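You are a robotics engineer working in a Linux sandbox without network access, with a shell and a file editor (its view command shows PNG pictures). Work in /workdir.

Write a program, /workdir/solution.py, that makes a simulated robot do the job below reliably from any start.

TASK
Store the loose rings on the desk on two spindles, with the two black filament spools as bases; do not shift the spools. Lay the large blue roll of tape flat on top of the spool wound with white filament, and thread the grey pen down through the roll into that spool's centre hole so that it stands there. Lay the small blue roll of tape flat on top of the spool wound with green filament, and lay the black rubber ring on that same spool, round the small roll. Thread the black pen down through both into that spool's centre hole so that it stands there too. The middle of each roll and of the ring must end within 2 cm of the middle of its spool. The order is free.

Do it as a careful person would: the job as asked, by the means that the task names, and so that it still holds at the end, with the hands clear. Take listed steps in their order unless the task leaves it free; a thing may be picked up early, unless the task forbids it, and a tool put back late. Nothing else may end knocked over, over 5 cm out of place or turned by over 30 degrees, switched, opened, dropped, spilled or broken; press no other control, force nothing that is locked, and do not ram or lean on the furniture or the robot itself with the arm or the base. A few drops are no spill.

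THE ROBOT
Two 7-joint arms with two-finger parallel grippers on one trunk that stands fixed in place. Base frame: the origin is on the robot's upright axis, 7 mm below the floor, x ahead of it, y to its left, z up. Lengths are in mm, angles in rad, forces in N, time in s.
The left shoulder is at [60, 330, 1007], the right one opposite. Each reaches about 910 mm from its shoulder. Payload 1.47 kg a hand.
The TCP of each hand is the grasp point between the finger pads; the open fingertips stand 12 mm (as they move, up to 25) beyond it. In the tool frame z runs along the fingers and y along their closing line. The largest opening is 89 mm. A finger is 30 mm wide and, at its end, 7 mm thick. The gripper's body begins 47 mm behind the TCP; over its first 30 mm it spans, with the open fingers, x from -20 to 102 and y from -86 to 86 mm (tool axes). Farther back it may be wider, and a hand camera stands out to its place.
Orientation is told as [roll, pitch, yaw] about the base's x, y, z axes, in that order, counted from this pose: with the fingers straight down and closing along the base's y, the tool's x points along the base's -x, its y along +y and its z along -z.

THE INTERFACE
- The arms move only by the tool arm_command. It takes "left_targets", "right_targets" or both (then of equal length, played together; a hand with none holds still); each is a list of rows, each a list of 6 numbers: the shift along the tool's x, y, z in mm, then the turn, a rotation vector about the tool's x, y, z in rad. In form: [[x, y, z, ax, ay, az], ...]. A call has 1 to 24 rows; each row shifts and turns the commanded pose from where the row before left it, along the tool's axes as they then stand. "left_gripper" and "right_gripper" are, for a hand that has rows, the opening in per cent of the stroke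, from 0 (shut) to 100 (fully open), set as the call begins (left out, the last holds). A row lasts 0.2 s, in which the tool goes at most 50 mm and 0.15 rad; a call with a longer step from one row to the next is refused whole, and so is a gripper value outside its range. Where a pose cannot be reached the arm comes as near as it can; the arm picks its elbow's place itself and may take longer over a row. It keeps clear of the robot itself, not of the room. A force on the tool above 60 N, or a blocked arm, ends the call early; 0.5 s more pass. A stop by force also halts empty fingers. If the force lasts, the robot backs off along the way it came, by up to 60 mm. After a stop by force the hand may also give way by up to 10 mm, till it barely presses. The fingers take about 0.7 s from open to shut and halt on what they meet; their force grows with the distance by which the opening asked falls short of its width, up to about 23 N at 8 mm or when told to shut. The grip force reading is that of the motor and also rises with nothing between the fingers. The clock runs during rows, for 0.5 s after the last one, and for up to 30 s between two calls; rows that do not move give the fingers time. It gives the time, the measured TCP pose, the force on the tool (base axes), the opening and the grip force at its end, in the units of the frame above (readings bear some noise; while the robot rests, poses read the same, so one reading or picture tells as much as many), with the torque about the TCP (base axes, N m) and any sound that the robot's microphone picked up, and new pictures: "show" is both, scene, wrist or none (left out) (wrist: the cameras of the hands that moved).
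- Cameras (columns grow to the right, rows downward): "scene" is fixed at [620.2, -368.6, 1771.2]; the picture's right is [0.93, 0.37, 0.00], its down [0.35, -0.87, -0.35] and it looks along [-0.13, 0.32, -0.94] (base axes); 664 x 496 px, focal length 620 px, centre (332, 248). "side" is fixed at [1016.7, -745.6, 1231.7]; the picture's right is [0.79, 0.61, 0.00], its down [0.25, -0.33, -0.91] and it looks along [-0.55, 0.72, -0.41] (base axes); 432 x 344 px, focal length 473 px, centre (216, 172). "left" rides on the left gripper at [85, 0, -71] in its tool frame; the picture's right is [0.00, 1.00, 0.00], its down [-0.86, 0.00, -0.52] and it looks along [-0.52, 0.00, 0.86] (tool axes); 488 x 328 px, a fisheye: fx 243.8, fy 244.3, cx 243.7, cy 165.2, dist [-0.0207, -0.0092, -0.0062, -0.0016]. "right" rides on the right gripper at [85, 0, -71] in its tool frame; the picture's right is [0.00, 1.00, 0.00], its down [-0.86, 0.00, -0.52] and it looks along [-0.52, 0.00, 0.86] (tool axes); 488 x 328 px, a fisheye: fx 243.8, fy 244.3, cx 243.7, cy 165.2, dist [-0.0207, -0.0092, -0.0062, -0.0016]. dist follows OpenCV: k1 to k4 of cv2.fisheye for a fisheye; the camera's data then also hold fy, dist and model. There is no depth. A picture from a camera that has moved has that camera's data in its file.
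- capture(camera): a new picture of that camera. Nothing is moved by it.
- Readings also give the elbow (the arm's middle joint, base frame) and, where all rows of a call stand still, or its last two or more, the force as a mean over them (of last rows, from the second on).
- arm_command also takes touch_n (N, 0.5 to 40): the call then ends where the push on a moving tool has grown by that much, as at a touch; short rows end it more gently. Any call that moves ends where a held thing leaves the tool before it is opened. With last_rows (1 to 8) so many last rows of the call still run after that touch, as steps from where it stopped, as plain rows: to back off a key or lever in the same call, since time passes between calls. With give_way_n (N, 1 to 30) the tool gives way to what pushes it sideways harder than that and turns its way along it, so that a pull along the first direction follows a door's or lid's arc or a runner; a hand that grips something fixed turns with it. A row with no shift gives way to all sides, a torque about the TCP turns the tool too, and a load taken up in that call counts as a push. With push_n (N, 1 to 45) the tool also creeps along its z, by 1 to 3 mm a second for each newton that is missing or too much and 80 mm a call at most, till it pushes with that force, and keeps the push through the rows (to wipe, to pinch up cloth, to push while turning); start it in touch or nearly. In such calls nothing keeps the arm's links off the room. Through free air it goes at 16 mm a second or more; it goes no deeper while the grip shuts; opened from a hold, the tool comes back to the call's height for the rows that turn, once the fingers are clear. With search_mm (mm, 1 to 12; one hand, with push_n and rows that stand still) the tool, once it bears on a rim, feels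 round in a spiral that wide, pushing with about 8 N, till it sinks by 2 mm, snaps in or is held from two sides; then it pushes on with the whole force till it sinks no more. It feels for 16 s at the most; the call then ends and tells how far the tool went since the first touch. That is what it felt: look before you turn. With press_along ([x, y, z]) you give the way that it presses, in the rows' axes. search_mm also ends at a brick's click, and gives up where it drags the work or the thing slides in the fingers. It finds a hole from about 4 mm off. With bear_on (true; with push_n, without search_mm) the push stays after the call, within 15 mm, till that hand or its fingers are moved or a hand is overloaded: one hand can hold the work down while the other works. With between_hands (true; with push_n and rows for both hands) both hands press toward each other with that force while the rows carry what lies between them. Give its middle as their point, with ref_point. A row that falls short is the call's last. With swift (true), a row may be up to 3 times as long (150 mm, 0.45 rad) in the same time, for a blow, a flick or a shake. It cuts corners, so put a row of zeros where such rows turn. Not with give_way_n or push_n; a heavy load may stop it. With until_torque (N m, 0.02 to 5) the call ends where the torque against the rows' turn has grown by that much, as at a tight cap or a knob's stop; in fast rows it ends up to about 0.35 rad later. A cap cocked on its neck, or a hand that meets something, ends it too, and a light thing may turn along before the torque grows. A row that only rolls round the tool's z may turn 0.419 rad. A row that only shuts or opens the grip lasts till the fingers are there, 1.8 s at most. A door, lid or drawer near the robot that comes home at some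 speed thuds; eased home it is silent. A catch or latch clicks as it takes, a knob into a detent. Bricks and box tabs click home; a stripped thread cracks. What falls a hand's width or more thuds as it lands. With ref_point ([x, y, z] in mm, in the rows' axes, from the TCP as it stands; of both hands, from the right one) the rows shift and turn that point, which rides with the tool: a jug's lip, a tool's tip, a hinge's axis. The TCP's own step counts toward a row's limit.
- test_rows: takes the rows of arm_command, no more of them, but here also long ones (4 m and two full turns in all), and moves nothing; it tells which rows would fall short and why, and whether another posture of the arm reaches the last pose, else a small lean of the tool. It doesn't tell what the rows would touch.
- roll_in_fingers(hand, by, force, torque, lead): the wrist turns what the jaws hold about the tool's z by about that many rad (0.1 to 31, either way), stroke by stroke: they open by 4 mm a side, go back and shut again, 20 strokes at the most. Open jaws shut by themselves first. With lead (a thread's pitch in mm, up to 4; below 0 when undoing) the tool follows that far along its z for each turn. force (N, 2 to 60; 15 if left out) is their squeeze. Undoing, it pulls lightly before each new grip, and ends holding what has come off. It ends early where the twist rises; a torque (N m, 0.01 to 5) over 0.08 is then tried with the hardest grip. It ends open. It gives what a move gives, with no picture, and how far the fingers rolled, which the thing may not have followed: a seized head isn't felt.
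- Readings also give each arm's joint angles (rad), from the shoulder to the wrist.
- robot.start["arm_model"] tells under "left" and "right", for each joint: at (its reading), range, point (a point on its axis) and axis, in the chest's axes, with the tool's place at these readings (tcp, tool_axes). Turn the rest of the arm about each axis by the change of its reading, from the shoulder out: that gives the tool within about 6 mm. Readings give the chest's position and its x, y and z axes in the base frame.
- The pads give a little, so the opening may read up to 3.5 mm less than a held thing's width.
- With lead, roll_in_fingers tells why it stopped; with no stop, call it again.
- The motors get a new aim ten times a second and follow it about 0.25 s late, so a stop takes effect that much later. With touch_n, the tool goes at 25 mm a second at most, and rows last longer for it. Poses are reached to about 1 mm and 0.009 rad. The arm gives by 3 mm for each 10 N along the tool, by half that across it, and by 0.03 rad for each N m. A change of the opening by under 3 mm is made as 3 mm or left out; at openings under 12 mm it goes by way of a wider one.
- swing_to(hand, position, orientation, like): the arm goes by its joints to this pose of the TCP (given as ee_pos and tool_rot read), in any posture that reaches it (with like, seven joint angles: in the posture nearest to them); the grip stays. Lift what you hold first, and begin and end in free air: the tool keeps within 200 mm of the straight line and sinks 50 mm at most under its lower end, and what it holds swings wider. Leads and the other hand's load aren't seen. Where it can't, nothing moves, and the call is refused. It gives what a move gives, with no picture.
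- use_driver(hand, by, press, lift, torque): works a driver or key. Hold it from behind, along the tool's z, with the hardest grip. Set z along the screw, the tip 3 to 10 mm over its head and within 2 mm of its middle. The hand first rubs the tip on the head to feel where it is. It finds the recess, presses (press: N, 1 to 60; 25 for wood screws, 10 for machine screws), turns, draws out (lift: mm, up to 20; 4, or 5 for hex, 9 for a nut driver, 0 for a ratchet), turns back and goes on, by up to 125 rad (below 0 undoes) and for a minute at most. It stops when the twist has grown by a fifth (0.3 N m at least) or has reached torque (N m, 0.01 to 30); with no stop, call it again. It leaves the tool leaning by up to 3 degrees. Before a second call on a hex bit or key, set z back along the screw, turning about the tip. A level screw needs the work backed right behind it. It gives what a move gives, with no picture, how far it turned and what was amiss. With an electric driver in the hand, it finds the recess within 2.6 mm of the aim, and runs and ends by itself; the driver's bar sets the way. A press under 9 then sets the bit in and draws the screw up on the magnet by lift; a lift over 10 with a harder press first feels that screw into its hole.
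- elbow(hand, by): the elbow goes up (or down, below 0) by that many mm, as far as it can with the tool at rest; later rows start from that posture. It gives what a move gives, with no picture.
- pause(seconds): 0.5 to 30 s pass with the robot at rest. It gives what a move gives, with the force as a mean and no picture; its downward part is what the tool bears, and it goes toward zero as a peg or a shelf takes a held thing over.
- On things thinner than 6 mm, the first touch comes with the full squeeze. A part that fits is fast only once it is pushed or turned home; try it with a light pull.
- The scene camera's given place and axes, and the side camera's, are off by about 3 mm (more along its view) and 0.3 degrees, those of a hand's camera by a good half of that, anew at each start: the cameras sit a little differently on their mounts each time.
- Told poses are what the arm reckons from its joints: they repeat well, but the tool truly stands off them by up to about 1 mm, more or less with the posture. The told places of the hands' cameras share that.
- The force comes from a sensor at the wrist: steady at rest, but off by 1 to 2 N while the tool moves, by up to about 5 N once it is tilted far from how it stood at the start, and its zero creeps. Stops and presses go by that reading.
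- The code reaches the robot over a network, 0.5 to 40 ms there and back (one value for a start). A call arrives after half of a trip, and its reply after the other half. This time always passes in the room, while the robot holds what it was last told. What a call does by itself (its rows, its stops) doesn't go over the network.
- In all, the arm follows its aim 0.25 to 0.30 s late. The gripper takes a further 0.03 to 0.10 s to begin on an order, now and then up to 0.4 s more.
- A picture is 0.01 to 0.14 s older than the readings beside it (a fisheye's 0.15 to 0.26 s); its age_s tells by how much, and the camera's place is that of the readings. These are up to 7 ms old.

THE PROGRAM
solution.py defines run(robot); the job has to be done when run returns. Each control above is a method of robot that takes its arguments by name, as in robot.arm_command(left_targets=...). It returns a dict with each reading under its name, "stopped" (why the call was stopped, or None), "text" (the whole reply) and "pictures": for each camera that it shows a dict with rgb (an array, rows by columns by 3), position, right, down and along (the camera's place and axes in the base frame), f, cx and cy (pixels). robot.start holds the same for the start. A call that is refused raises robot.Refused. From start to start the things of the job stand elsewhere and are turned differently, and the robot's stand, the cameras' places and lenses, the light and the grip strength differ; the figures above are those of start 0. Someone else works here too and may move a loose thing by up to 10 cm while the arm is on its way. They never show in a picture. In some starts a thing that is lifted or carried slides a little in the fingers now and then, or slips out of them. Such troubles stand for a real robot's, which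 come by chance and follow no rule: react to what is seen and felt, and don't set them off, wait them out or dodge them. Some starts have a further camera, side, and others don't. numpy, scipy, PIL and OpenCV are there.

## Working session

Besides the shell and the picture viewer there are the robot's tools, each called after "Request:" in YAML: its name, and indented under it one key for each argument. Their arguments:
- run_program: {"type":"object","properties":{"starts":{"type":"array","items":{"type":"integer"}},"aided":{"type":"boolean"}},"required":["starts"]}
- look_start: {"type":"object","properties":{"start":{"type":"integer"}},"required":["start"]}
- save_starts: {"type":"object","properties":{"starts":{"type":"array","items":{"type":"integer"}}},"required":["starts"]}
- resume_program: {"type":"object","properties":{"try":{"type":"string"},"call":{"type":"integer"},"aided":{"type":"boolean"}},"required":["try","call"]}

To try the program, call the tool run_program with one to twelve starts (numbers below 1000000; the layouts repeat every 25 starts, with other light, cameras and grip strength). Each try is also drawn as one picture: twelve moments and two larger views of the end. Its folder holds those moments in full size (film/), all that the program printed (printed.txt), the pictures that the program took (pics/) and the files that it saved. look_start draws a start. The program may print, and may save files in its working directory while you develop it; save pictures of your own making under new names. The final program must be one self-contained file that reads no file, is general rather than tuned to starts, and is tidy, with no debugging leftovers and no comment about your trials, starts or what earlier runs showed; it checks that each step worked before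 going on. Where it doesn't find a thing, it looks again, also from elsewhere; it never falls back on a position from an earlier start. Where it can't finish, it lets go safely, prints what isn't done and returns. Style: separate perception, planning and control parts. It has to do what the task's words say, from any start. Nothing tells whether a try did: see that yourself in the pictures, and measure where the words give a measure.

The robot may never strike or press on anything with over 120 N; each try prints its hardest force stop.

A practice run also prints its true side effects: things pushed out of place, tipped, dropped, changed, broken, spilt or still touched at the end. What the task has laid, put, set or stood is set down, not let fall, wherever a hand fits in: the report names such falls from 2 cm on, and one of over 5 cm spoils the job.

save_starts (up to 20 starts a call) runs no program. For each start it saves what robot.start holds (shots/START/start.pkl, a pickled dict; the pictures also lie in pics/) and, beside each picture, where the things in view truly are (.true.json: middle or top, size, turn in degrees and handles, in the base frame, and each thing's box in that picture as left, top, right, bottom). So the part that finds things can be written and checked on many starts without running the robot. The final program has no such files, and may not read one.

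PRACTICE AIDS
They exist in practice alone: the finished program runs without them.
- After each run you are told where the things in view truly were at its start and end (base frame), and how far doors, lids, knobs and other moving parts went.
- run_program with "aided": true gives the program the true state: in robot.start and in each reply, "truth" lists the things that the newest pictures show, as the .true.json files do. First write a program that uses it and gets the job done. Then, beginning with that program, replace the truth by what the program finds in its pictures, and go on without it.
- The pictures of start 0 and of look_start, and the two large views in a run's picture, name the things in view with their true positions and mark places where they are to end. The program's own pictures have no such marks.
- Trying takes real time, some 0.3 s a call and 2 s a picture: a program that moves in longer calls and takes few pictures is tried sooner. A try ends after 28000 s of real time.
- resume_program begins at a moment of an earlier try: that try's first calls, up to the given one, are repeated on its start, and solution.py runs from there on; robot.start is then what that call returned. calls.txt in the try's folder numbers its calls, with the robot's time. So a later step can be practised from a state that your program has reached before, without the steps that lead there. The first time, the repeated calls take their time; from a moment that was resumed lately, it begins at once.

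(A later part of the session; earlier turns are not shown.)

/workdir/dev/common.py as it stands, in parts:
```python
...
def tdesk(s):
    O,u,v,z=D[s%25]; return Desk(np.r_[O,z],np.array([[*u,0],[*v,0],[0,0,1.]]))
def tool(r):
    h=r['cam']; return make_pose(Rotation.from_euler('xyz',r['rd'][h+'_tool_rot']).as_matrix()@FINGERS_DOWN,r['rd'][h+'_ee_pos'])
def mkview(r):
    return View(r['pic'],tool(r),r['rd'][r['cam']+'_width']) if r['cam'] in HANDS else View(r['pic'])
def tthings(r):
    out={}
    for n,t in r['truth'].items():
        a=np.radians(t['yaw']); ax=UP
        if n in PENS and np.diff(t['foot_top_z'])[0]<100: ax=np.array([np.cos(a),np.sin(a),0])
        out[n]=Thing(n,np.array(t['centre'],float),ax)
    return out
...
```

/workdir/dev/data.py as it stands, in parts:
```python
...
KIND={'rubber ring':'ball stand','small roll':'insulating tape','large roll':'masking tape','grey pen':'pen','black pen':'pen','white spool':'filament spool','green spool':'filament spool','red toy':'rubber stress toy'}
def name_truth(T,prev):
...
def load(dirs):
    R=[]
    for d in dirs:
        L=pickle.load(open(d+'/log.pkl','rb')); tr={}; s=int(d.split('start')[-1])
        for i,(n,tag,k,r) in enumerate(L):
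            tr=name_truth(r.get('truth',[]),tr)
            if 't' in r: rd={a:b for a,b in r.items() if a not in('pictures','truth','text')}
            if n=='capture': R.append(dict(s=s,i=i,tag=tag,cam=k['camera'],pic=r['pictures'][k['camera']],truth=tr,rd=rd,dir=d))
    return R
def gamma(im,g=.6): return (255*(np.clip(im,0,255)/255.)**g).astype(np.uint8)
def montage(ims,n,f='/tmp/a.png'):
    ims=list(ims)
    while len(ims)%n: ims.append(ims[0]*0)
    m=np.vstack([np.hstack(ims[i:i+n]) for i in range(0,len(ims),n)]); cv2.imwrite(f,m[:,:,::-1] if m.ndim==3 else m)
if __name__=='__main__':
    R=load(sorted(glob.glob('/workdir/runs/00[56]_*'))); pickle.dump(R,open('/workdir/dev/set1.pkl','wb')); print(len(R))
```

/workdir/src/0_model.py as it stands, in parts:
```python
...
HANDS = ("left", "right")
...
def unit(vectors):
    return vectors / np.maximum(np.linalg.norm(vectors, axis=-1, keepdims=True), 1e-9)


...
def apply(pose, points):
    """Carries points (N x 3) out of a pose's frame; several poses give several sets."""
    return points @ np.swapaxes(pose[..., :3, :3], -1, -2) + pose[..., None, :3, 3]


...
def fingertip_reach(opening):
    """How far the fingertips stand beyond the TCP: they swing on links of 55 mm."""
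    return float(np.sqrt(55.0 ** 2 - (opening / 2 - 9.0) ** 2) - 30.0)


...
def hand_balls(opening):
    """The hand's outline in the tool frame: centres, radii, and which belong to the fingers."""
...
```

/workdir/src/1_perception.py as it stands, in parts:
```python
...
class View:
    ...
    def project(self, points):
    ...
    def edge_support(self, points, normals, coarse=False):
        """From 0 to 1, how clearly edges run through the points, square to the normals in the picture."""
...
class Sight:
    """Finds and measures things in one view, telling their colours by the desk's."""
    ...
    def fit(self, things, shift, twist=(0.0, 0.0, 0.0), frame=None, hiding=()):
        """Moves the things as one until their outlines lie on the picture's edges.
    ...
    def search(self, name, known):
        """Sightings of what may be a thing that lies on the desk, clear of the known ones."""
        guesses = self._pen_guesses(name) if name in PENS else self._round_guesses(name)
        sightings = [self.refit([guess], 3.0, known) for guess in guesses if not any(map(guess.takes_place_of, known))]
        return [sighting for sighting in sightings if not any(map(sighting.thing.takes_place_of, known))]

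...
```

Request:
run_program:
  starts: [2,0]
  aided: true

```text
start 2: the program ran to its end; ended at 210 s after 154 calls; force stops 0; side effects: none; picture: runs/016_start2/film.png
truly, at the start (base frame, mm): masking tape middle [653.0, 148.0, 758.0], turned -94.0 degrees; filament spool middle [621.0, -76.0, 765.0], turned 48.0 degrees; pen middle [443.0, -73.0, 750.0], turned 54.0 degrees; insulating tape middle [574.0, 43.0, 755.0], turned -134.0 degrees; filament spool middle [668.0, -276.0, 765.0], turned 104.0 degrees; ball stand middle [832.0, -142.0, 755.0], turned -152.0 degrees; pen middle [536.0, -409.0, 750.0], turned -87.0 degrees; keyboard esc key middle [666.0, -445.0, 760.0], slid to -0.0 (shut 0.0, open 3.0); keyboard letter z key middle [690.0, -443.0, 760.0], slid to -0.0 (shut 0.0, open 3.0); keyboard letter a key middle [701.0, -425.0, 760.0], slid to -0.0 (shut 0.0, open 3.0); rubber stress toy middle [766.0, -25.0, 771.0], turned -52.0 degrees; keyboard letter q key middle [714.0, -409.0, 760.0], slid to -0.0 (shut 0.0, open 3.0); keyboard letter x key middle [701.0, -459.0, 760.0], slid to -0.0 (shut 0.0, open 3.0); keyboard one key middle [725.0, -392.0, 760.0], slid to -0.0 (shut 0.0, open 3.0); keyboard letter s key middle [713.0, -441.0, 760.0], slid to -0.0 (shut 0.0, open 3.0); keyboard letter w key middle [725.0, -425.0, 760.0], slid to -0.0 (shut 0.0, open 3.0)
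truly, at the end (base frame, mm): masking tape middle [620.0, -74.0, 798.0], turned -113.0 degrees; filament spool middle [621.0, -76.0, 765.0], turned 48.0 degrees; pen middle [624.0, -75.0, 815.0], turned 49.0 degrees; insulating tape middle [667.0, -277.0, 795.0], turned -169.0 degrees; filament spool middle [668.0, -276.0, 765.0], turned 104.0 degrees; ball stand middle [680.0, -274.0, 796.0], turned 92.0 degrees; pen middle [669.0, -278.0, 815.0], turned 130.0 degrees; keyboard one key middle [725.0, -392.0, 760.0], slid to -0.0 (shut 0.0, open 3.0); keyboard letter q key middle [714.0, -409.0, 760.0], slid to -0.0 (shut 0.0, open 3.0); keyboard letter a key middle [701.0, -425.0, 760.0], slid to -0.0 (shut 0.0, open 3.0); keyboard two key middle [737.0, -408.0, 760.0], slid to -0.0 (shut 0.0, open 3.0); keyboard letter w key middle [725.0, -425.0, 760.0], slid to -0.0 (shut 0.0, open 3.0); keyboard esc key middle [666.0, -445.0, 760.0], slid to -0.0 (shut 0.0, open 3.0); keyboard letter z key middle [690.0, -443.0, 760.0], slid to -0.0 (shut 0.0, open 3.0); keyboard letter s key middle [713.0, -441.0, 760.0], slid to -0.0 (shut 0.0, open 3.0); keyboard three key middle [748.0, -424.0, 760.0], slid to -0.0 (shut 0.0, open 3.0)
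truly, parts that move: keyboard esc key slides from 0 (shut) to 3 (open) mm: -0 at the start, -0 to -0 on the way, -0 at the end; keyboard letter z key slides from 0 (shut) to 3 (open) mm: -0 at the start, -0 to -0 on the way, -0 at the end; keyboard letter a key slides from 0 (shut) to 3 (open) mm: -0 at the start, -0 to -0 on the way, -0 at the end; keyboard letter q key slides from 0 (shut) to 3 (open) mm: -0 at the start, -0 to -0 on the way, -0 at the end; keyboard letter x key slides from 0 (shut) to 3 (open) mm: -0 at the start, -0 to -0 on the way, -0 at the end; keyboard one key slides from 0 (shut) to 3 (open) mm: -0 at the start, -0 to -0 on the way, -0 at the end; keyboard letter s key slides from 0 (shut) to 3 (open) mm: -0 at the start, -0 to -0 on the way, -0 at the end; keyboard letter w key slides from 0 (shut) to 3 (open) mm: -0 at the start, -0 to -0 on the way, -0 at the end

start 0: the program ran to its end; ended at 215 s after 153 calls; force stops 0; side effects: none; picture: runs/016_start0/film.png
truly, at the start (base frame, mm): masking tape middle [593.0, 108.0, 759.0], turned -46.0 degrees; filament spool middle [566.0, -79.0, 767.0], turned 43.0 degrees; pen middle [386.0, -115.0, 751.0], turned -10.0 degrees; insulating tape middle [475.0, 51.0, 756.0], turned 142.0 degrees; filament spool middle [660.0, -221.0, 767.0], turned 41.0 degrees; ball stand middle [812.0, -123.0, 757.0], turned -49.0 degrees; pen middle [513.0, -321.0, 751.0], turned 169.0 degrees; keyboard esc key middle [691.0, -406.0, 762.0], slid to -0.0 (shut 0.0, open 3.0); keyboard letter z key middle [715.0, -403.0, 762.0], slid to -0.0 (shut 0.0, open 3.0); keyboard letter a key middle [726.0, -385.0, 762.0], slid to -0.0 (shut 0.0, open 3.0); keyboard letter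 x key middle [727.0, -418.0, 762.0], slid to -0.0 (shut 0.0, open 3.0); keyboard letter s key middle [738.0, -400.0, 762.0], slid to -0.0 (shut 0.0, open 3.0); keyboard letter q key middle [737.0, -368.0, 762.0], slid to -0.0 (shut 0.0, open 3.0); keyboard letter c key middle [739.0, -434.0, 762.0], slid to -0.0 (shut 0.0, open 3.0); keyboard letter d key middle [750.0, -415.0, 762.0], slid to -0.0 (shut 0.0, open 3.0); keyboard letter w key middle [749.0, -383.0, 762.0], slid to -0.0 (shut 0.0, open 3.0)
truly, at the end (base frame, mm): masking tape middle [568.0, -76.0, 799.0], turned -60.0 degrees; filament spool middle [566.0, -79.0, 767.0], turned 43.0 degrees; pen middle [570.0, -78.0, 817.0], turned -170.0 degrees; insulating tape middle [659.0, -221.0, 796.0], turned 112.0 degrees; filament spool middle [660.0, -221.0, 767.0], turned 41.0 degrees; ball stand middle [667.0, -216.0, 797.0], turned -131.0 degrees; pen middle [661.0, -223.0, 817.0], turned 170.0 degrees; keyboard one key middle [748.0, -350.0, 762.0], slid to -0.0 (shut 0.0, open 3.0); keyboard letter q key middle [737.0, -368.0, 762.0], slid to -0.0 (shut 0.0, open 3.0); keyboard letter a key middle [726.0, -385.0, 762.0], slid to -0.0 (shut 0.0, open 3.0); keyboard esc key middle [691.0, -406.0, 762.0], slid to -0.0 (shut 0.0, open 3.0); keyboard letter z key middle [715.0, -403.0, 762.0], slid to -0.0 (shut 0.0, open 3.0); keyboard two key middle [760.0, -365.0, 762.0], slid to -0.0 (shut 0.0, open 3.0); keyboard letter w key middle [749.0, -383.0, 762.0], slid to -0.0 (shut 0.0, open 3.0); keyboard letter s key middle [738.0, -400.0, 762.0], slid to -0.0 (shut 0.0, open 3.0); keyboard letter x key middle [727.0, -418.0, 762.0], slid to -0.0 (shut 0.0, open 3.0)
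truly, parts that move: keyboard esc key slides from 0 (shut) to 3 (open) mm: -0 at the start, -0 to -0 on the way, -0 at the end; keyboard letter z key slides from 0 (shut) to 3 (open) mm: -0 at the start, -0 to -0 on the way, -0 at the end; keyboard letter a key slides from 0 (shut) to 3 (open) mm: -0 at the start, -0 to -0 on the way, -0 at the end; keyboard letter x key slides from 0 (shut) to 3 (open) mm: -0 at the start, -0 to -0 on the way, -0 at the end; keyboard letter s key slides from 0 (shut) to 3 (open) mm: -0 at the start, -0 to -0 on the way, -0 at the end; keyboard letter q key slides from 0 (shut) to 3 (open) mm: -0 at the start, -0 to -0 on the way, -0 at the end; keyboard letter c key slides from 0 (shut) to 3 (open) mm: -0 at the start, -0 to -0 on the way, -0 at the end; keyboard letter d key slides from 0 (shut) to 3 (open) mm: -0 at the start, -0 to -0 on the way, -0 at the end
```

View /workdir/runs/016_start2/film.png

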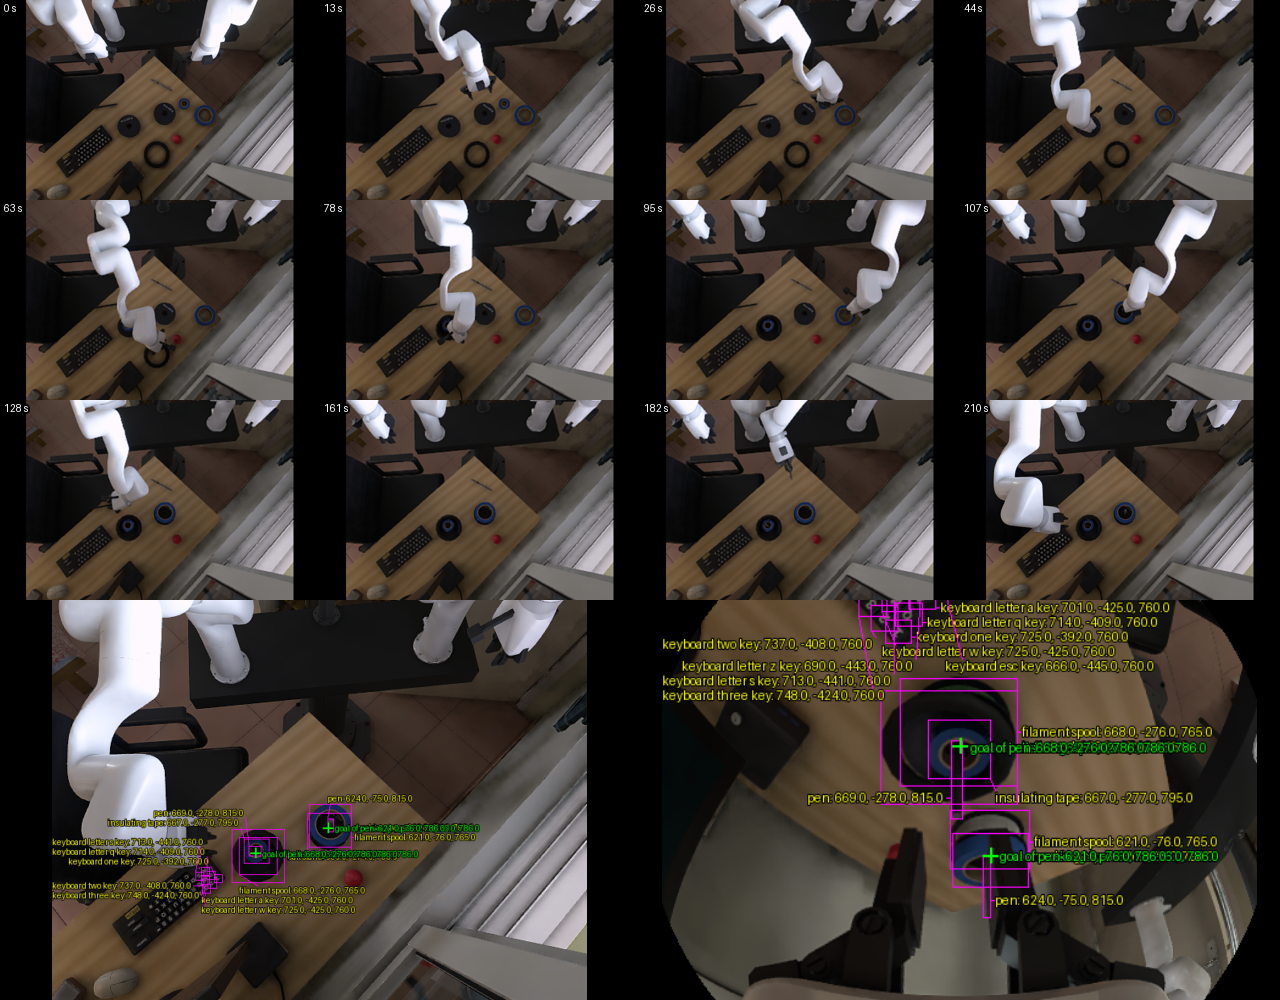

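```bash
cd /workdir && cat runs/016_start*/printed.txt; cat > dev/tr.py <<'E'
# compact trace with errors against the truth: tr.py dir [from [to]]
import sys,re,pickle; sys.path.insert(0,'/workdir/dev')
from data import *
def truths(L):
    tr={}; out=[]
    for n,tag,k,r in L: tr=name_truth(r.get('truth',[]),tr); out.append(tr)
    return out
if __name__=='__main__':
    d=sys.argv[1]; a,b=(list(map(int,sys.argv[2:]))+[9999])[:2] if len(sys.argv)>2 else (0,9999)
    T=truths(pickle.load(open(d+'/log.pkl','rb')))
    for l in open(d+'/trace.txt'):
        i=int(l.split()[0])
        if not a<=i<=b: continue
        l=re.sub(r' [01]\.\ds$','',l.rstrip())
        m=re.search(r'-> <([a-z ]+)(\[.*?\])(ax\[.*?\])? (.*)>',l)
        if m and ' fit ' in l:
            c=np.array(eval(m[2])); cand=[np.array(t['centre']) for n,t in T[i].items() if KIND[n]==KIND[m[1]]]
            e=min((c-x for x in cand),key=np.linalg.norm) if cand else c
            print(i,'   ',m[1],*e.round().astype(int),(m[3] or '').replace(' ',''),m[4])
        elif not(re.search(r' (confirm\w*|locate|held|let_go|identify_spools) ',l) and 'False' not in l and 'SETBACK' not in l): print(re.sub(r'\.\d(?=[,\]])','',l).replace(', ',','))
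E
python3 dev/tr.py runs/016_start2
```

```text
3     white spool -3 3 -5  v1.39 e1.00 c1.00
3     white spool -4 4 -5  v1.40 e0.98 c1.00
3     white spool 50 -160 -5  v1.42 e0.55 c1.00
3     white spool 241 1 -5  v1.40 e0.18 c1.00
3     green spool -4 4 -5  v1.40 e0.98 c1.00
3     green spool 50 -160 -5  v1.42 e0.55 c1.00
3     green spool 241 1 -5  v1.40 e0.18 c1.00
3     small roll -4 3 -6  v1.45 e1.00 c1.00
3     rubber ring -4 2 -5  v1.14 e1.00 c1.00
3     large roll -3 2 -5  v1.42 e1.00 c1.00
3     black pen -4 4 -5 ax[-0.6,-0.8,0.0] v1.00 e0.92 c1.00
3     black pen -4 2 -6 ax[0.07,-1.0,0.0] v1.00 e0.84 c0.99
3     black pen 149 251 -5 ax[-0.82,-0.57,0.0] v0.73 e0.38 c0.18
3     black pen 197 290 -5 ax[-0.75,-0.66,0.0] v0.80 e0.38 c0.76
3     black pen 178 -28 -5 ax[0.55,-0.83,0.0] v1.00 e0.34 c0.88
3   lightness [black pen[438,-69,744]ax[-0,-0,0]] -> -0.27
3     grey pen -4 2 -6 ax[0.07,-1.0,0.0] v1.00 e0.84 c0.99
3     grey pen 149 251 -5 ax[-0.82,-0.57,0.0] v0.73 e0.38 c0.18
3     grey pen 197 290 -5 ax[-0.75,-0.66,0.0] v0.80 e0.38 c0.76
3     grey pen 178 -28 -5 ax[0.55,-0.83,0.0] v1.00 e0.34 c0.88
3   lightness [grey pen[531,-406,744]ax[0.07,-1,0]] -> -1.07
9     white spool -3 -3 -1  v1.39 e0.98 c1.00
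9     green spool -2 -2 -2  v1.39 e0.92 c1.00
9   greenness [white spool[618,-78,763]] -> 0.04
9   greenness [green spool[665,-278,763]] -> 0.46
9   set_desk_height [743.58] -> None
9 survey [] -> None 4.7s
9  grasp [small roll[570,46,753] small roll[665,-278,793]] -> G(right cost0.5 lean0 o84 [570,46,770])
13     small roll -4 -2 -1  v1.40 e1.00 c1.00
13     large roll -3 -2 -1  v1.18 e0.89 c1.00
13     grey pen -4 -1 -2 ax[-0.59,-0.81,0.0] v0.80 e0.94 c1.00
13   adjusted [G(right cost0.5 lean0 o84 [570,46,770]) small roll[665,-278,793]] -> G(right cost0.5 lean0 o84 [571,41,770])
16     small roll -4 -2 0  v1.39 e1.00 c1.00
18   descend [G(right cost0.5 lean0 o84 [571,41,770])] -> True
20     small roll -4 -1 0  v1.39 e0.98 c1.00
22  pick_up [G(right cost0.5 lean0 o84 [570,46,770]) small roll[665,-278,793]] -> True
26     green spool -4 1 1  v0.57 e0.98 c1.00
26     small roll -3 2 1  v1.13 e0.96 c0.93
29   lower [] -> True
33     small roll -4 1 0  v1.39 e0.97 c1.00
33  put_down [small roll[665,-278,793]] -> None
33 store [small roll] -> None
33  grasp [rubber ring[828,-139,753] rubber ring[664,-275,793]] -> G(right cost1.8 lean20 o42 [775,-114,774])
37     rubber ring 0 4 0  v1.01 e1.00 c1.00
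37   adjusted [G(right cost1.8 lean20 o42 [775,-114,774]) rubber ring[664,-275,793]] -> G(right cost1.8 lean20 o42 [778,-112,774])
40     rubber ring 0 4 0  v0.92 e0.97 c0.99
42    set_desk_height [744.19] -> None
43   descend [G(right cost1.8 lean20 o42 [778,-112,774])] -> True
45     rubber ring 0 4 1  v0.85 e0.96 c1.00
47  pick_up [G(right cost1.8 lean20 o42 [775,-114,774]) rubber ring[664,-275,793]] -> True
52     green spool 3 -2 1  v1.80 e0.79 c0.97
55   lower [] -> True
59     rubber ring 2 -1 -1  v1.02 e0.67 c1.00
59  put_down [rubber ring[664,-275,793]] -> None
59 store [rubber ring] -> None
59  grasp [large roll[649,146,756] large roll[618,-78,796]] -> G(left cost0.4 lean0 o42 [626,187,774])
64     large roll -1 -1 1  v1.30 e0.97 c1.00
64   adjusted [G(left cost0.4 lean0 o42 [626,187,774]) large roll[618,-78,796]] -> G(left cost0.4 lean0 o42 [628,188,774])
67     large roll -1 0 2  v1.14 e0.93 c1.00
69   descend [G(left cost0.4 lean0 o42 [628,188,774])] -> True
71     large roll -2 -1 2  v1.00 e0.94 c1.00
73  pick_up [G(left cost0.4 lean0 o42 [626,187,774]) large roll[618,-78,796]] -> True
77     white spool -1 0 3  v0.74 e0.88 c0.83
77     large roll -1 0 3  v0.88 e0.93 c1.00
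80   lower [] -> True
84     large roll -1 0 1  v1.30 e0.96 c1.00
84  put_down [large roll[618,-78,796]] -> None
84 store [large roll] -> None
84  grasp [black pen[531,-406,748]ax[0.07,-1,0] black pen[671,-277,814]] -> G(right cost1.0 lean45 o28 [529,-358,773])
89     black pen 3 -4 0 ax[0.06,-1.0,0.0] v1.00 e0.97 c1.00
89    lightness [black pen[538,-412,748]ax[0.06,-1,0]] -> -1.00
89   adjusted [G(right cost1.0 lean45 o28 [529,-358,773]) black pen[671,-277,814]] -> G(right cost1.0 lean45 o28 [536,-364,773])
92     black pen 2 -3 1 ax[0.05,-1.0,0.0] v1.00 e0.95 c1.00
94    set_desk_height [745.54] -> None
95   descend [G(right cost1.0 lean45 o28 [536,-364,773])] -> True
97     black pen 2 -3 2 ax[0.06,-1.0,0.0] v1.00 e0.94 c0.99
99  pick_up [G(right cost1.0 lean45 o28 [529,-358,773]) black pen[671,-277,814]] -> True
103     black pen 0 -3 -3 ax[-0.01,-0.03,1.0] v0.74 e0.98 c1.00
107     green spool 2 -2 -2  v2.39 e0.77 c0.99
111   lower [] -> True
115     black pen 2 2 0 ax[-0.07,-0.21,0.98] v0.73 e0.69 c1.00
115  put_down [black pen[671,-277,814]] -> None
115 store [black pen] -> None
115  grasp [grey pen[439,-74,750]ax[-0.59,-0.81,0] grey pen[619,-75,815]] -> G(left cost0.9 lean45 o28 [468,-35,774])
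120     grey pen 0 0 0 ax[-0.59,-0.81,0.0] v1.00 e0.96 c1.00
120   adjusted [G(left cost0.9 lean45 o28 [468,-35,774]) grey pen[619,-75,815]] -> G(left cost0.9 lean45 o28 [472,-33,774])
123     grey pen -1 0 0 ax[-0.59,-0.81,0.0] v1.00 e0.99 c1.00
125    set_desk_height [745.34] -> None
126   descend [G(left cost0.9 lean45 o28 [472,-33,774])] -> True
128     grey pen 0 1 1 ax[-0.59,-0.81,0.0] v1.00 e0.99 c1.00
130  pick_up [G(left cost0.9 lean45 o28 [468,-35,774]) grey pen[619,-75,815]] -> True
134     grey pen -3 -1 0 ax[-0.06,-0.02,1.0] v0.74 e0.96 c1.00
138     white spool -2 0 1  v1.27 e1.00 c0.98
142   lower [] -> True
146     grey pen 8 1 2 ax[-0.09,-0.05,0.99] v0.85 e0.73 c0.95
146  put_down [grey pen[619,-75,815]] -> None
146 store [grey pen] -> None
151     white spool 3 -2 -1  v2.40 e0.91 c0.96
151     white spool 3 -1 -2  v1.05 e0.87 c0.93
151     large roll 4 -2 0  v1.36 e0.95 c0.99
151     grey pen -1 1 2 ax[0.02,-0.09,1.0] v0.99 e0.72 c1.00
154     green spool 4 -4 0  v3.18 e0.82 c0.99
154     green spool 4 -3 4  v0.68 e0.87 c0.89
154     small roll 4 -4 1  v1.36 e0.97 c1.00
154     rubber ring 3 -3 -2  v1.12 e0.71 c1.00
154     black pen 12 -10 -4 ax[-0.04,-0.53,0.85] v0.73 e0.58 c0.99
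154 survey [] -> None
```

```bash
cd /workdir && cat > dev/t_cal.py <<'E'
exec(open('/workdir/dev/common.py').read())
R=pickle.load(open('/workdir/dev/set1.pkl','rb')); E={}
for r in R:
    if r['cam'] in HANDS and r['tag'].split(':')[0] in('look','placed','hover','spool') and r['tag'].endswith(('roll','spool')) or r['tag'].startswith('look') and r['tag'].endswith('pen'):
        n=r['tag'].split(':')[1]; T=tthings(r); f=Sight(mkview(r),tdesk(r['s'])).fit([T[n]],(3,3,2.5))
        if f.quality>.85: E.setdefault((r['s'],r['cam']),[]).append((T[n].centre-f.thing.centre)@tool(r)[:3,:3])
off={k:np.median(v,0) for k,v in E.items() if len(v)>=3}; pickle.dump(off,open('/workdir/dev/camoff.pkl','wb'))
for k,v in off.items(): print(k,len(E[k]),v.round(1),np.std(E[k],0).round(1))
ims=[]
for r in [r for r in R if r['s']==2 and r['tag'] in('look:small roll','look:large roll','look:grey pen')]:
    v=mkview(r); T=tool(r); v.eye+=T[:3,:3]@off[r['s'],r['cam']]; w=r['rd'][r['cam']+'_width']; k=5
    im=cv2.resize(gamma(r['pic']['rgb'],.5),None,fx=k,fy=k,interpolation=cv2.INTER_CUBIC); c,_,isf=hand_balls(w)
    for u in v.project(apply(T,c[isf&(np.abs(c[:,0])>14)])): cv2.circle(im,tuple(((u+.5)*k-.5).round().astype(int).tolist()),2,(0,255,0),-1)
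    ims.append(im[175*k:265*k,114*k:374*k])
montage(ims,1)
E
OMP_NUM_THREADS=1 python3 dev/t_cal.py
```

```text
(0, 'right') 8 [-0.8  1.1  1.6] [0.7 0.4 0.8]
(0, 'left') 3 [-0.7 -1.1 -2.3] [0.7 0.4 0.8]
(4, 'left') 7 [-0.1 -0.3 -3.2] [1.  0.8 1. ]
(4, 'right') 4 [-1.4  0.3  1.6] [0.3 0.3 1.1]
(1, 'left') 8 [ 0.1 -1.7  1.3] [1.2 0.3 0.9]
(11, 'left') 5 [ 1.7 -3.2 -1. ] [0.7 0.3 0.4]
(11, 'right') 7 [-2.3  0.6 -2.3] [0.3 0.4 1.3]
(12, 'left') 10 [ 0.7 -0.  -0. ] [1.1 0.6 1.1]
(12, 'right') 3 [-2.8 -1.6  0.3] [0.5 0.4 0.9]
(13, 'right') 6 [-1.1 -0.4  1.4] [1.5 1.  2.1]
(13, 'left') 4 [ 1.5 -1.2  1. ] [0.2 0.6 0.6]
(2, 'right') 8 [-3.5  2.3  0.4] [0.5 1.1 1.5]
(2, 'left') 4 [-1.5 -0.3  2.5] [0.9 0.1 1.1]
(3, 'left') 9 [-2.2 -2.3 -0.9] [0.4 1.  1.1]
(5, 'right') 7 [-3.2  1.1  0.2] [0.6 0.6 1.7]
(5, 'left') 3 [1.1 0.4 0.4] [0.4 0.3 0.7]
(7, 'right') 6 [-2.3  2.1 -0.1] [0.9 0.5 1.3]
(7, 'left') 4 [ 2.5 -2.4 -1.2] [0.4 0.6 0.5]
```

View /tmp/a.png

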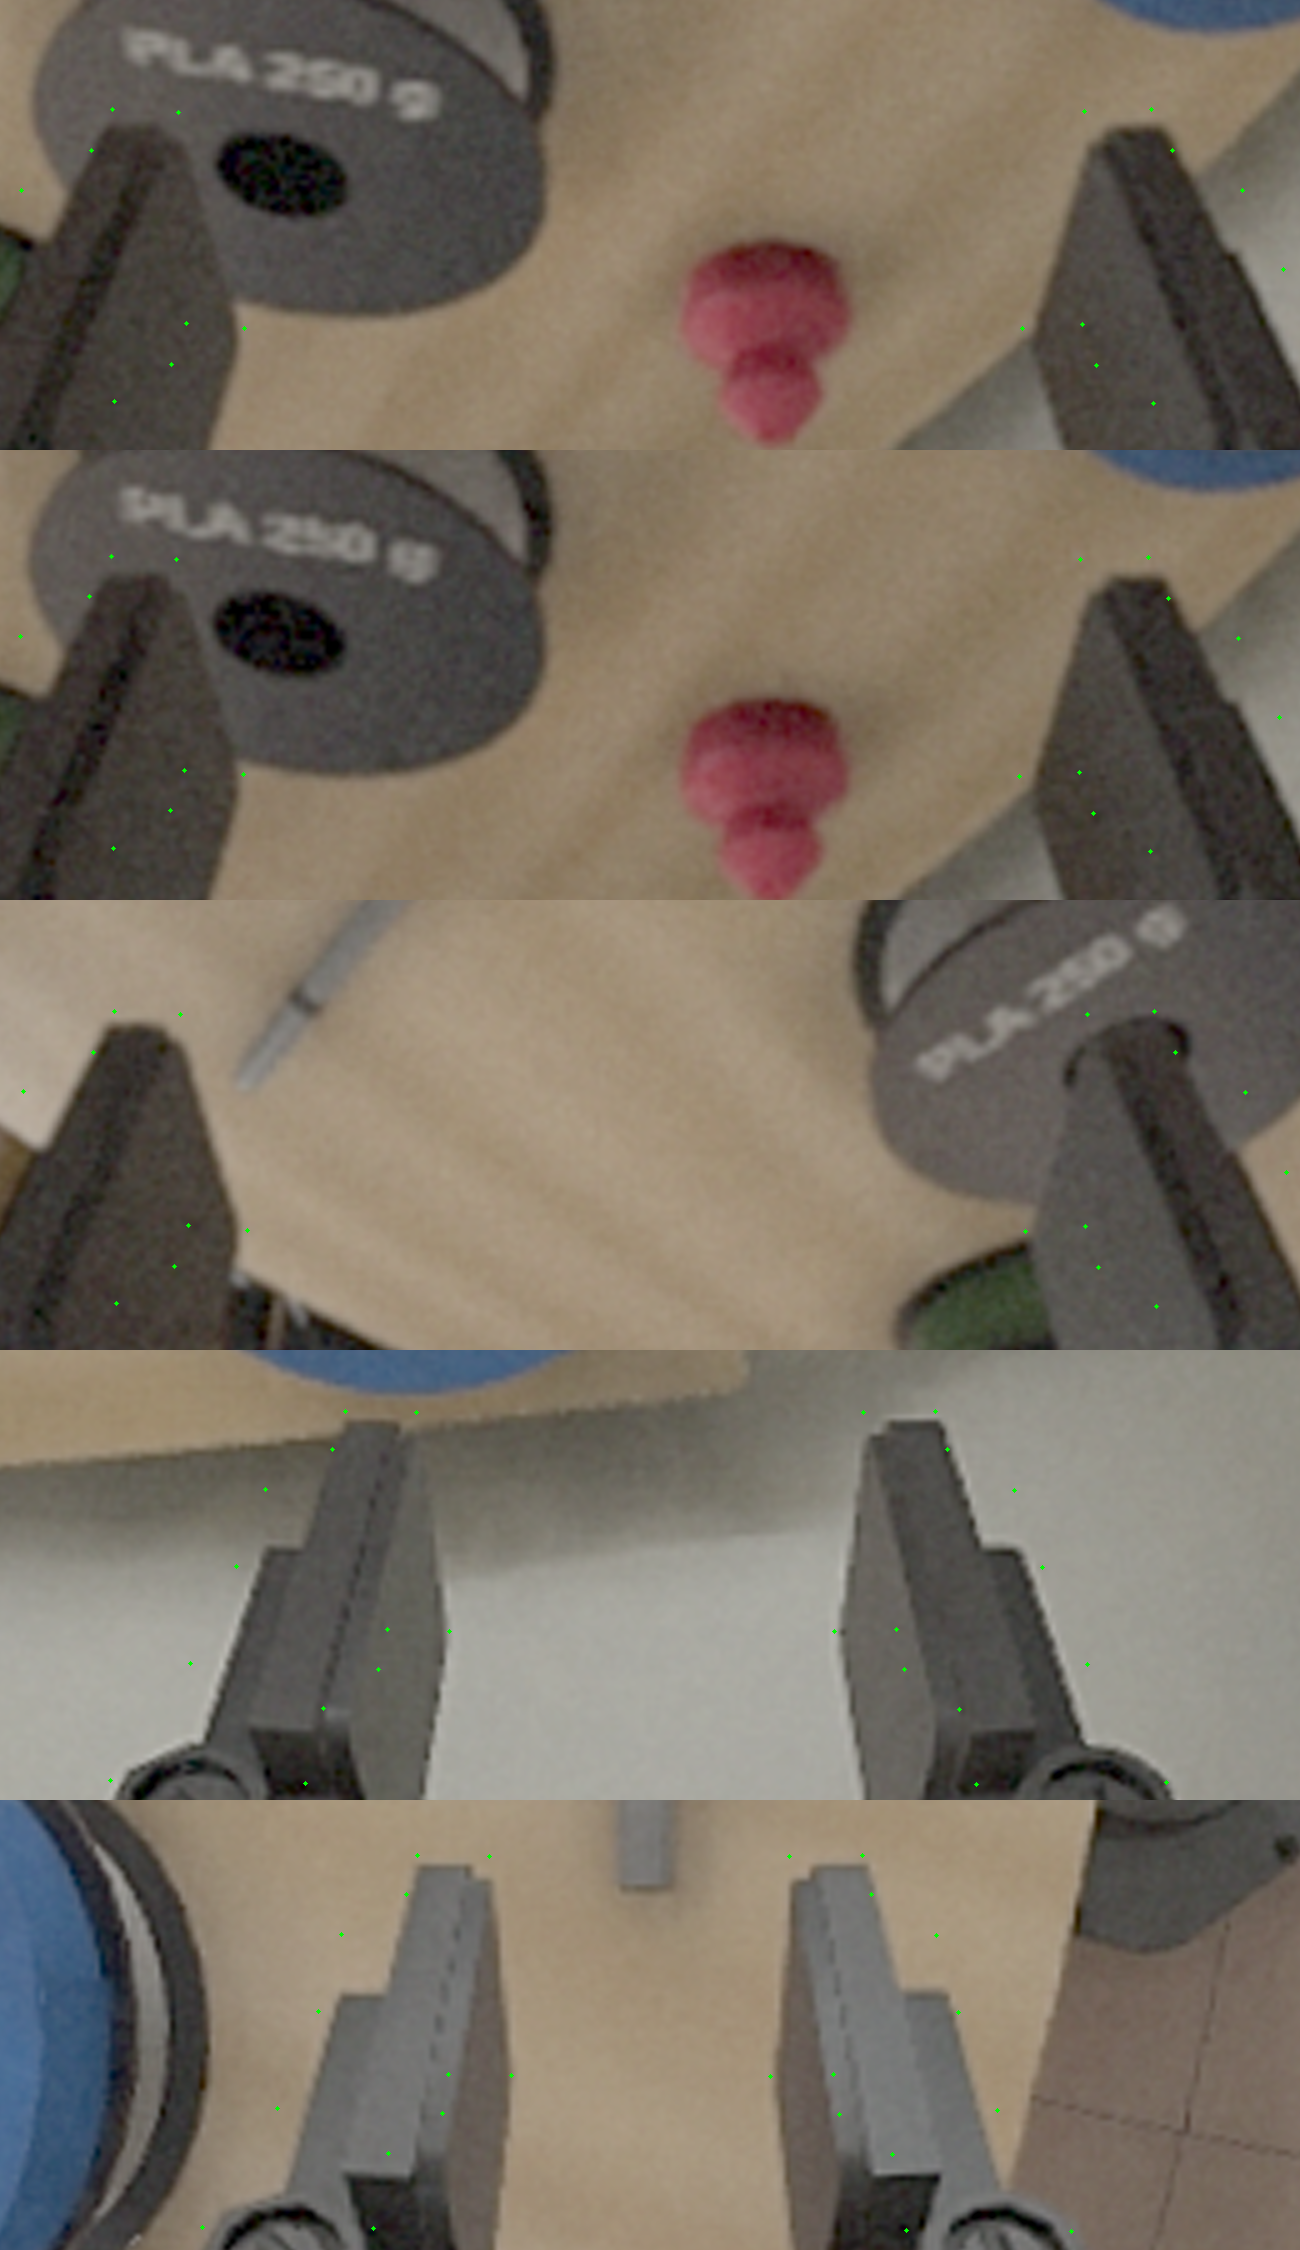

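```bash
cd /workdir && cat > dev/t_cal2.py <<'E'
exec(open('/workdir/dev/common.py').read())
R=pickle.load(open('/workdir/dev/set1.pkl','rb')); off=pickle.load(open('/workdir/dev/camoff.pkl','rb'))
def segs(p):
    b,c,d,e,f,g,h=p; a=15
    return np.array([[(a,2.8,b),(a,6.2,b)],[(a,c,2),(a,c,17)],[(a,8,d),(a,10,d)],[(a,e,22),(a,e,38)],[(-12,f,g),(12,f,g)],[(-h,f,4),(-h,f,30)]],float)
def marks(v,T,w,p):
    S=np.concatenate([(segs(p)*[1,1,-1]+[0,w/2,fingertip_reach(w)])*[1,s,1] for s in(-1,1)])
    pts=apply(T,np.linspace(S[:,0],S[:,1],6,axis=1).reshape(-1,3)); px=v.project(pts).reshape(-1,6,2)
    return pts,np.repeat(unit(px[:,-1]-px[:,0])@[[0,1],[-1,0]],6,0)
Q=[(r,mkview(r),tool(r),r['rd'][r['cam']+'_width'],off[r['s'],r['cam']]) for r in R if (r['s'],r['cam']) in off and r['tag'].startswith(('look','spool','placed'))]
def cal(v,T,w,p):
    pts,n=marks(v,T,w,p); o=np.zeros(3)
    for step in (1.2,.4,.15):
        g=o+step*np.array(list(product(range(-5,6),repeat=3)))
        s=v.edge_support(pts-(g@T[:3,:3].T)[:,None],n,coarse=step>1).mean(1); k=(s-.0005*(g**2).sum(1)).argmax(); o=g[k]
    return o,s[k]
p=np.array([1.5,7,20,11,.3,2,14.]); O=[q[4] for q in Q]
def score(p):
    t=0
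    for (r,v,T,w,_),o in zip(Q,O):
        pts,n=marks(v,T,w,p); t+=v.edge_support(pts-T[:3,:3]@o,n).mean()
    return t/len(Q)
for it in range(3):
    for i in range(7):
        c=[p+np.eye(7)[i]*d for d in np.linspace(-1.5,1.5,13)/(1+it)]; p=max(c,key=score)
    C=[cal(v,T,w,p) for r,v,T,w,o in Q]; e=np.array([c[0]-q[4] for c,q in zip(C,Q)]); O=[c[0]-np.median(e,0) for c in C]
    print(p.round(2),'err',np.median(e,0).round(2),e.std(0).round(2),'raw',np.sqrt(np.mean([q[4]**2 for q in Q],0)).round(2))
for k in off:
    c=np.array([[*c[0],c[1]] for c,q in zip(C,Q) if (q[0]['s'],q[0]['cam'])==k]); print(k,off[k].round(1),np.median(c[:,:3],0).round(1),c[:,:3].std(0).round(1),'%.2f..%.2f'%(c[:,3].min(),c[:,3].max()))
E
OMP_NUM_THREADS=1 python3 dev/t_cal2.py
```

```text
[ 1.5   7.25 19.25 11.   -0.2   2.   13.75] err [ 0.2  -0.25  0.09] [0.74 0.41 0.99] raw [2.   1.53 1.51]
[ 1.75  7.12 19.5  10.88 -0.08  2.12 14.12] err [ 0.01 -0.23  0.05] [0.75 0.42 1.03] raw [2.   1.53 1.51]
[1.670e+00 7.210e+00 1.950e+01 1.088e+01 1.000e-02 2.040e+00 1.429e+01] err [ 0.18 -0.23 -0.1 ] [0.76 0.42 1.01] raw [2.   1.53 1.51]
(0, 'right') [-0.8  1.1  1.6] [-1.   1.1  0.8] [0.4 0.1 0.4] 0.35..0.65
(0, 'left') [-0.7 -1.1 -2.3] [ 0.2 -1.5 -1.8] [0.2 0.1 0.2] 0.50..0.59
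(4, 'left') [-0.1 -0.3 -3.2] [ 1.  -0.4 -3.8] [0.4 0.1 0.6] 0.29..0.67
(4, 'right') [-1.4  0.3  1.6] [-0.8  0.6  1.1] [0.6 0.1 0.8] 0.30..0.64
(1, 'left') [ 0.1 -1.7  1.3] [-0.3 -1.8  1. ] [0.5 0.1 0.4] 0.30..0.72
(11, 'left') [ 1.7 -3.2 -1. ] [ 1.9 -2.9 -1.9] [0.4 0.1 0.5] 0.29..0.81
(11, 'right') [-2.3  0.6 -2.3] [-1.6  0.2 -3.3] [0.7 0.2 1.1] 0.36..0.78
(12, 'left') [ 0.7 -0.  -0. ] [ 0.  -0.4  0.4] [0.5 0.2 0.8] 0.33..0.75
(12, 'right') [-2.8 -1.6  0.3] [-2.3 -1.3 -1.5] [0.5 0.2 0.8] 0.46..0.58
(13, 'right') [-1.1 -0.4  1.4] [-0.6 -0.2  2.2] [0.5 0.2 0.6] 0.40..0.64
(13, 'left') [ 1.5 -1.2  1. ] [ 0.6 -1.9  0.8] [0.4 0.2 0.4] 0.55..0.82
(2, 'right') [-3.5  2.3  0.4] [-3.1  1.9  0.2] [0.3 0.2 0.4] 0.33..0.73
(2, 'left') [-1.5 -0.3  2.5] [-1.3 -0.6  2.4] [0.3 0.1 0.5] 0.72..0.79
(3, 'left') [-2.2 -2.3 -0.9] [-1.8 -2.9  0.7] [0.7 0.5 1.1] 0.25..0.60
(5, 'right') [-3.2  1.1  0.2] [-2.7  0.8 -0.1] [0.8 0.3 0.9] 0.36..0.78
(5, 'left') [1.1 0.4 0.4] [ 0.9  0.5 -1.3] [0.1 0.1 0.1] 0.71..0.74
(7, 'right') [-2.3  2.1 -0.1] [-2.7  2.2 -0. ] [0.6 0.3 0.9] 0.35..0.59
(7, 'left') [ 2.5 -2.4 -1.2] [ 2.2 -3.  -1.2] [0.3 0.2 0.3] 0.38..0.74
```

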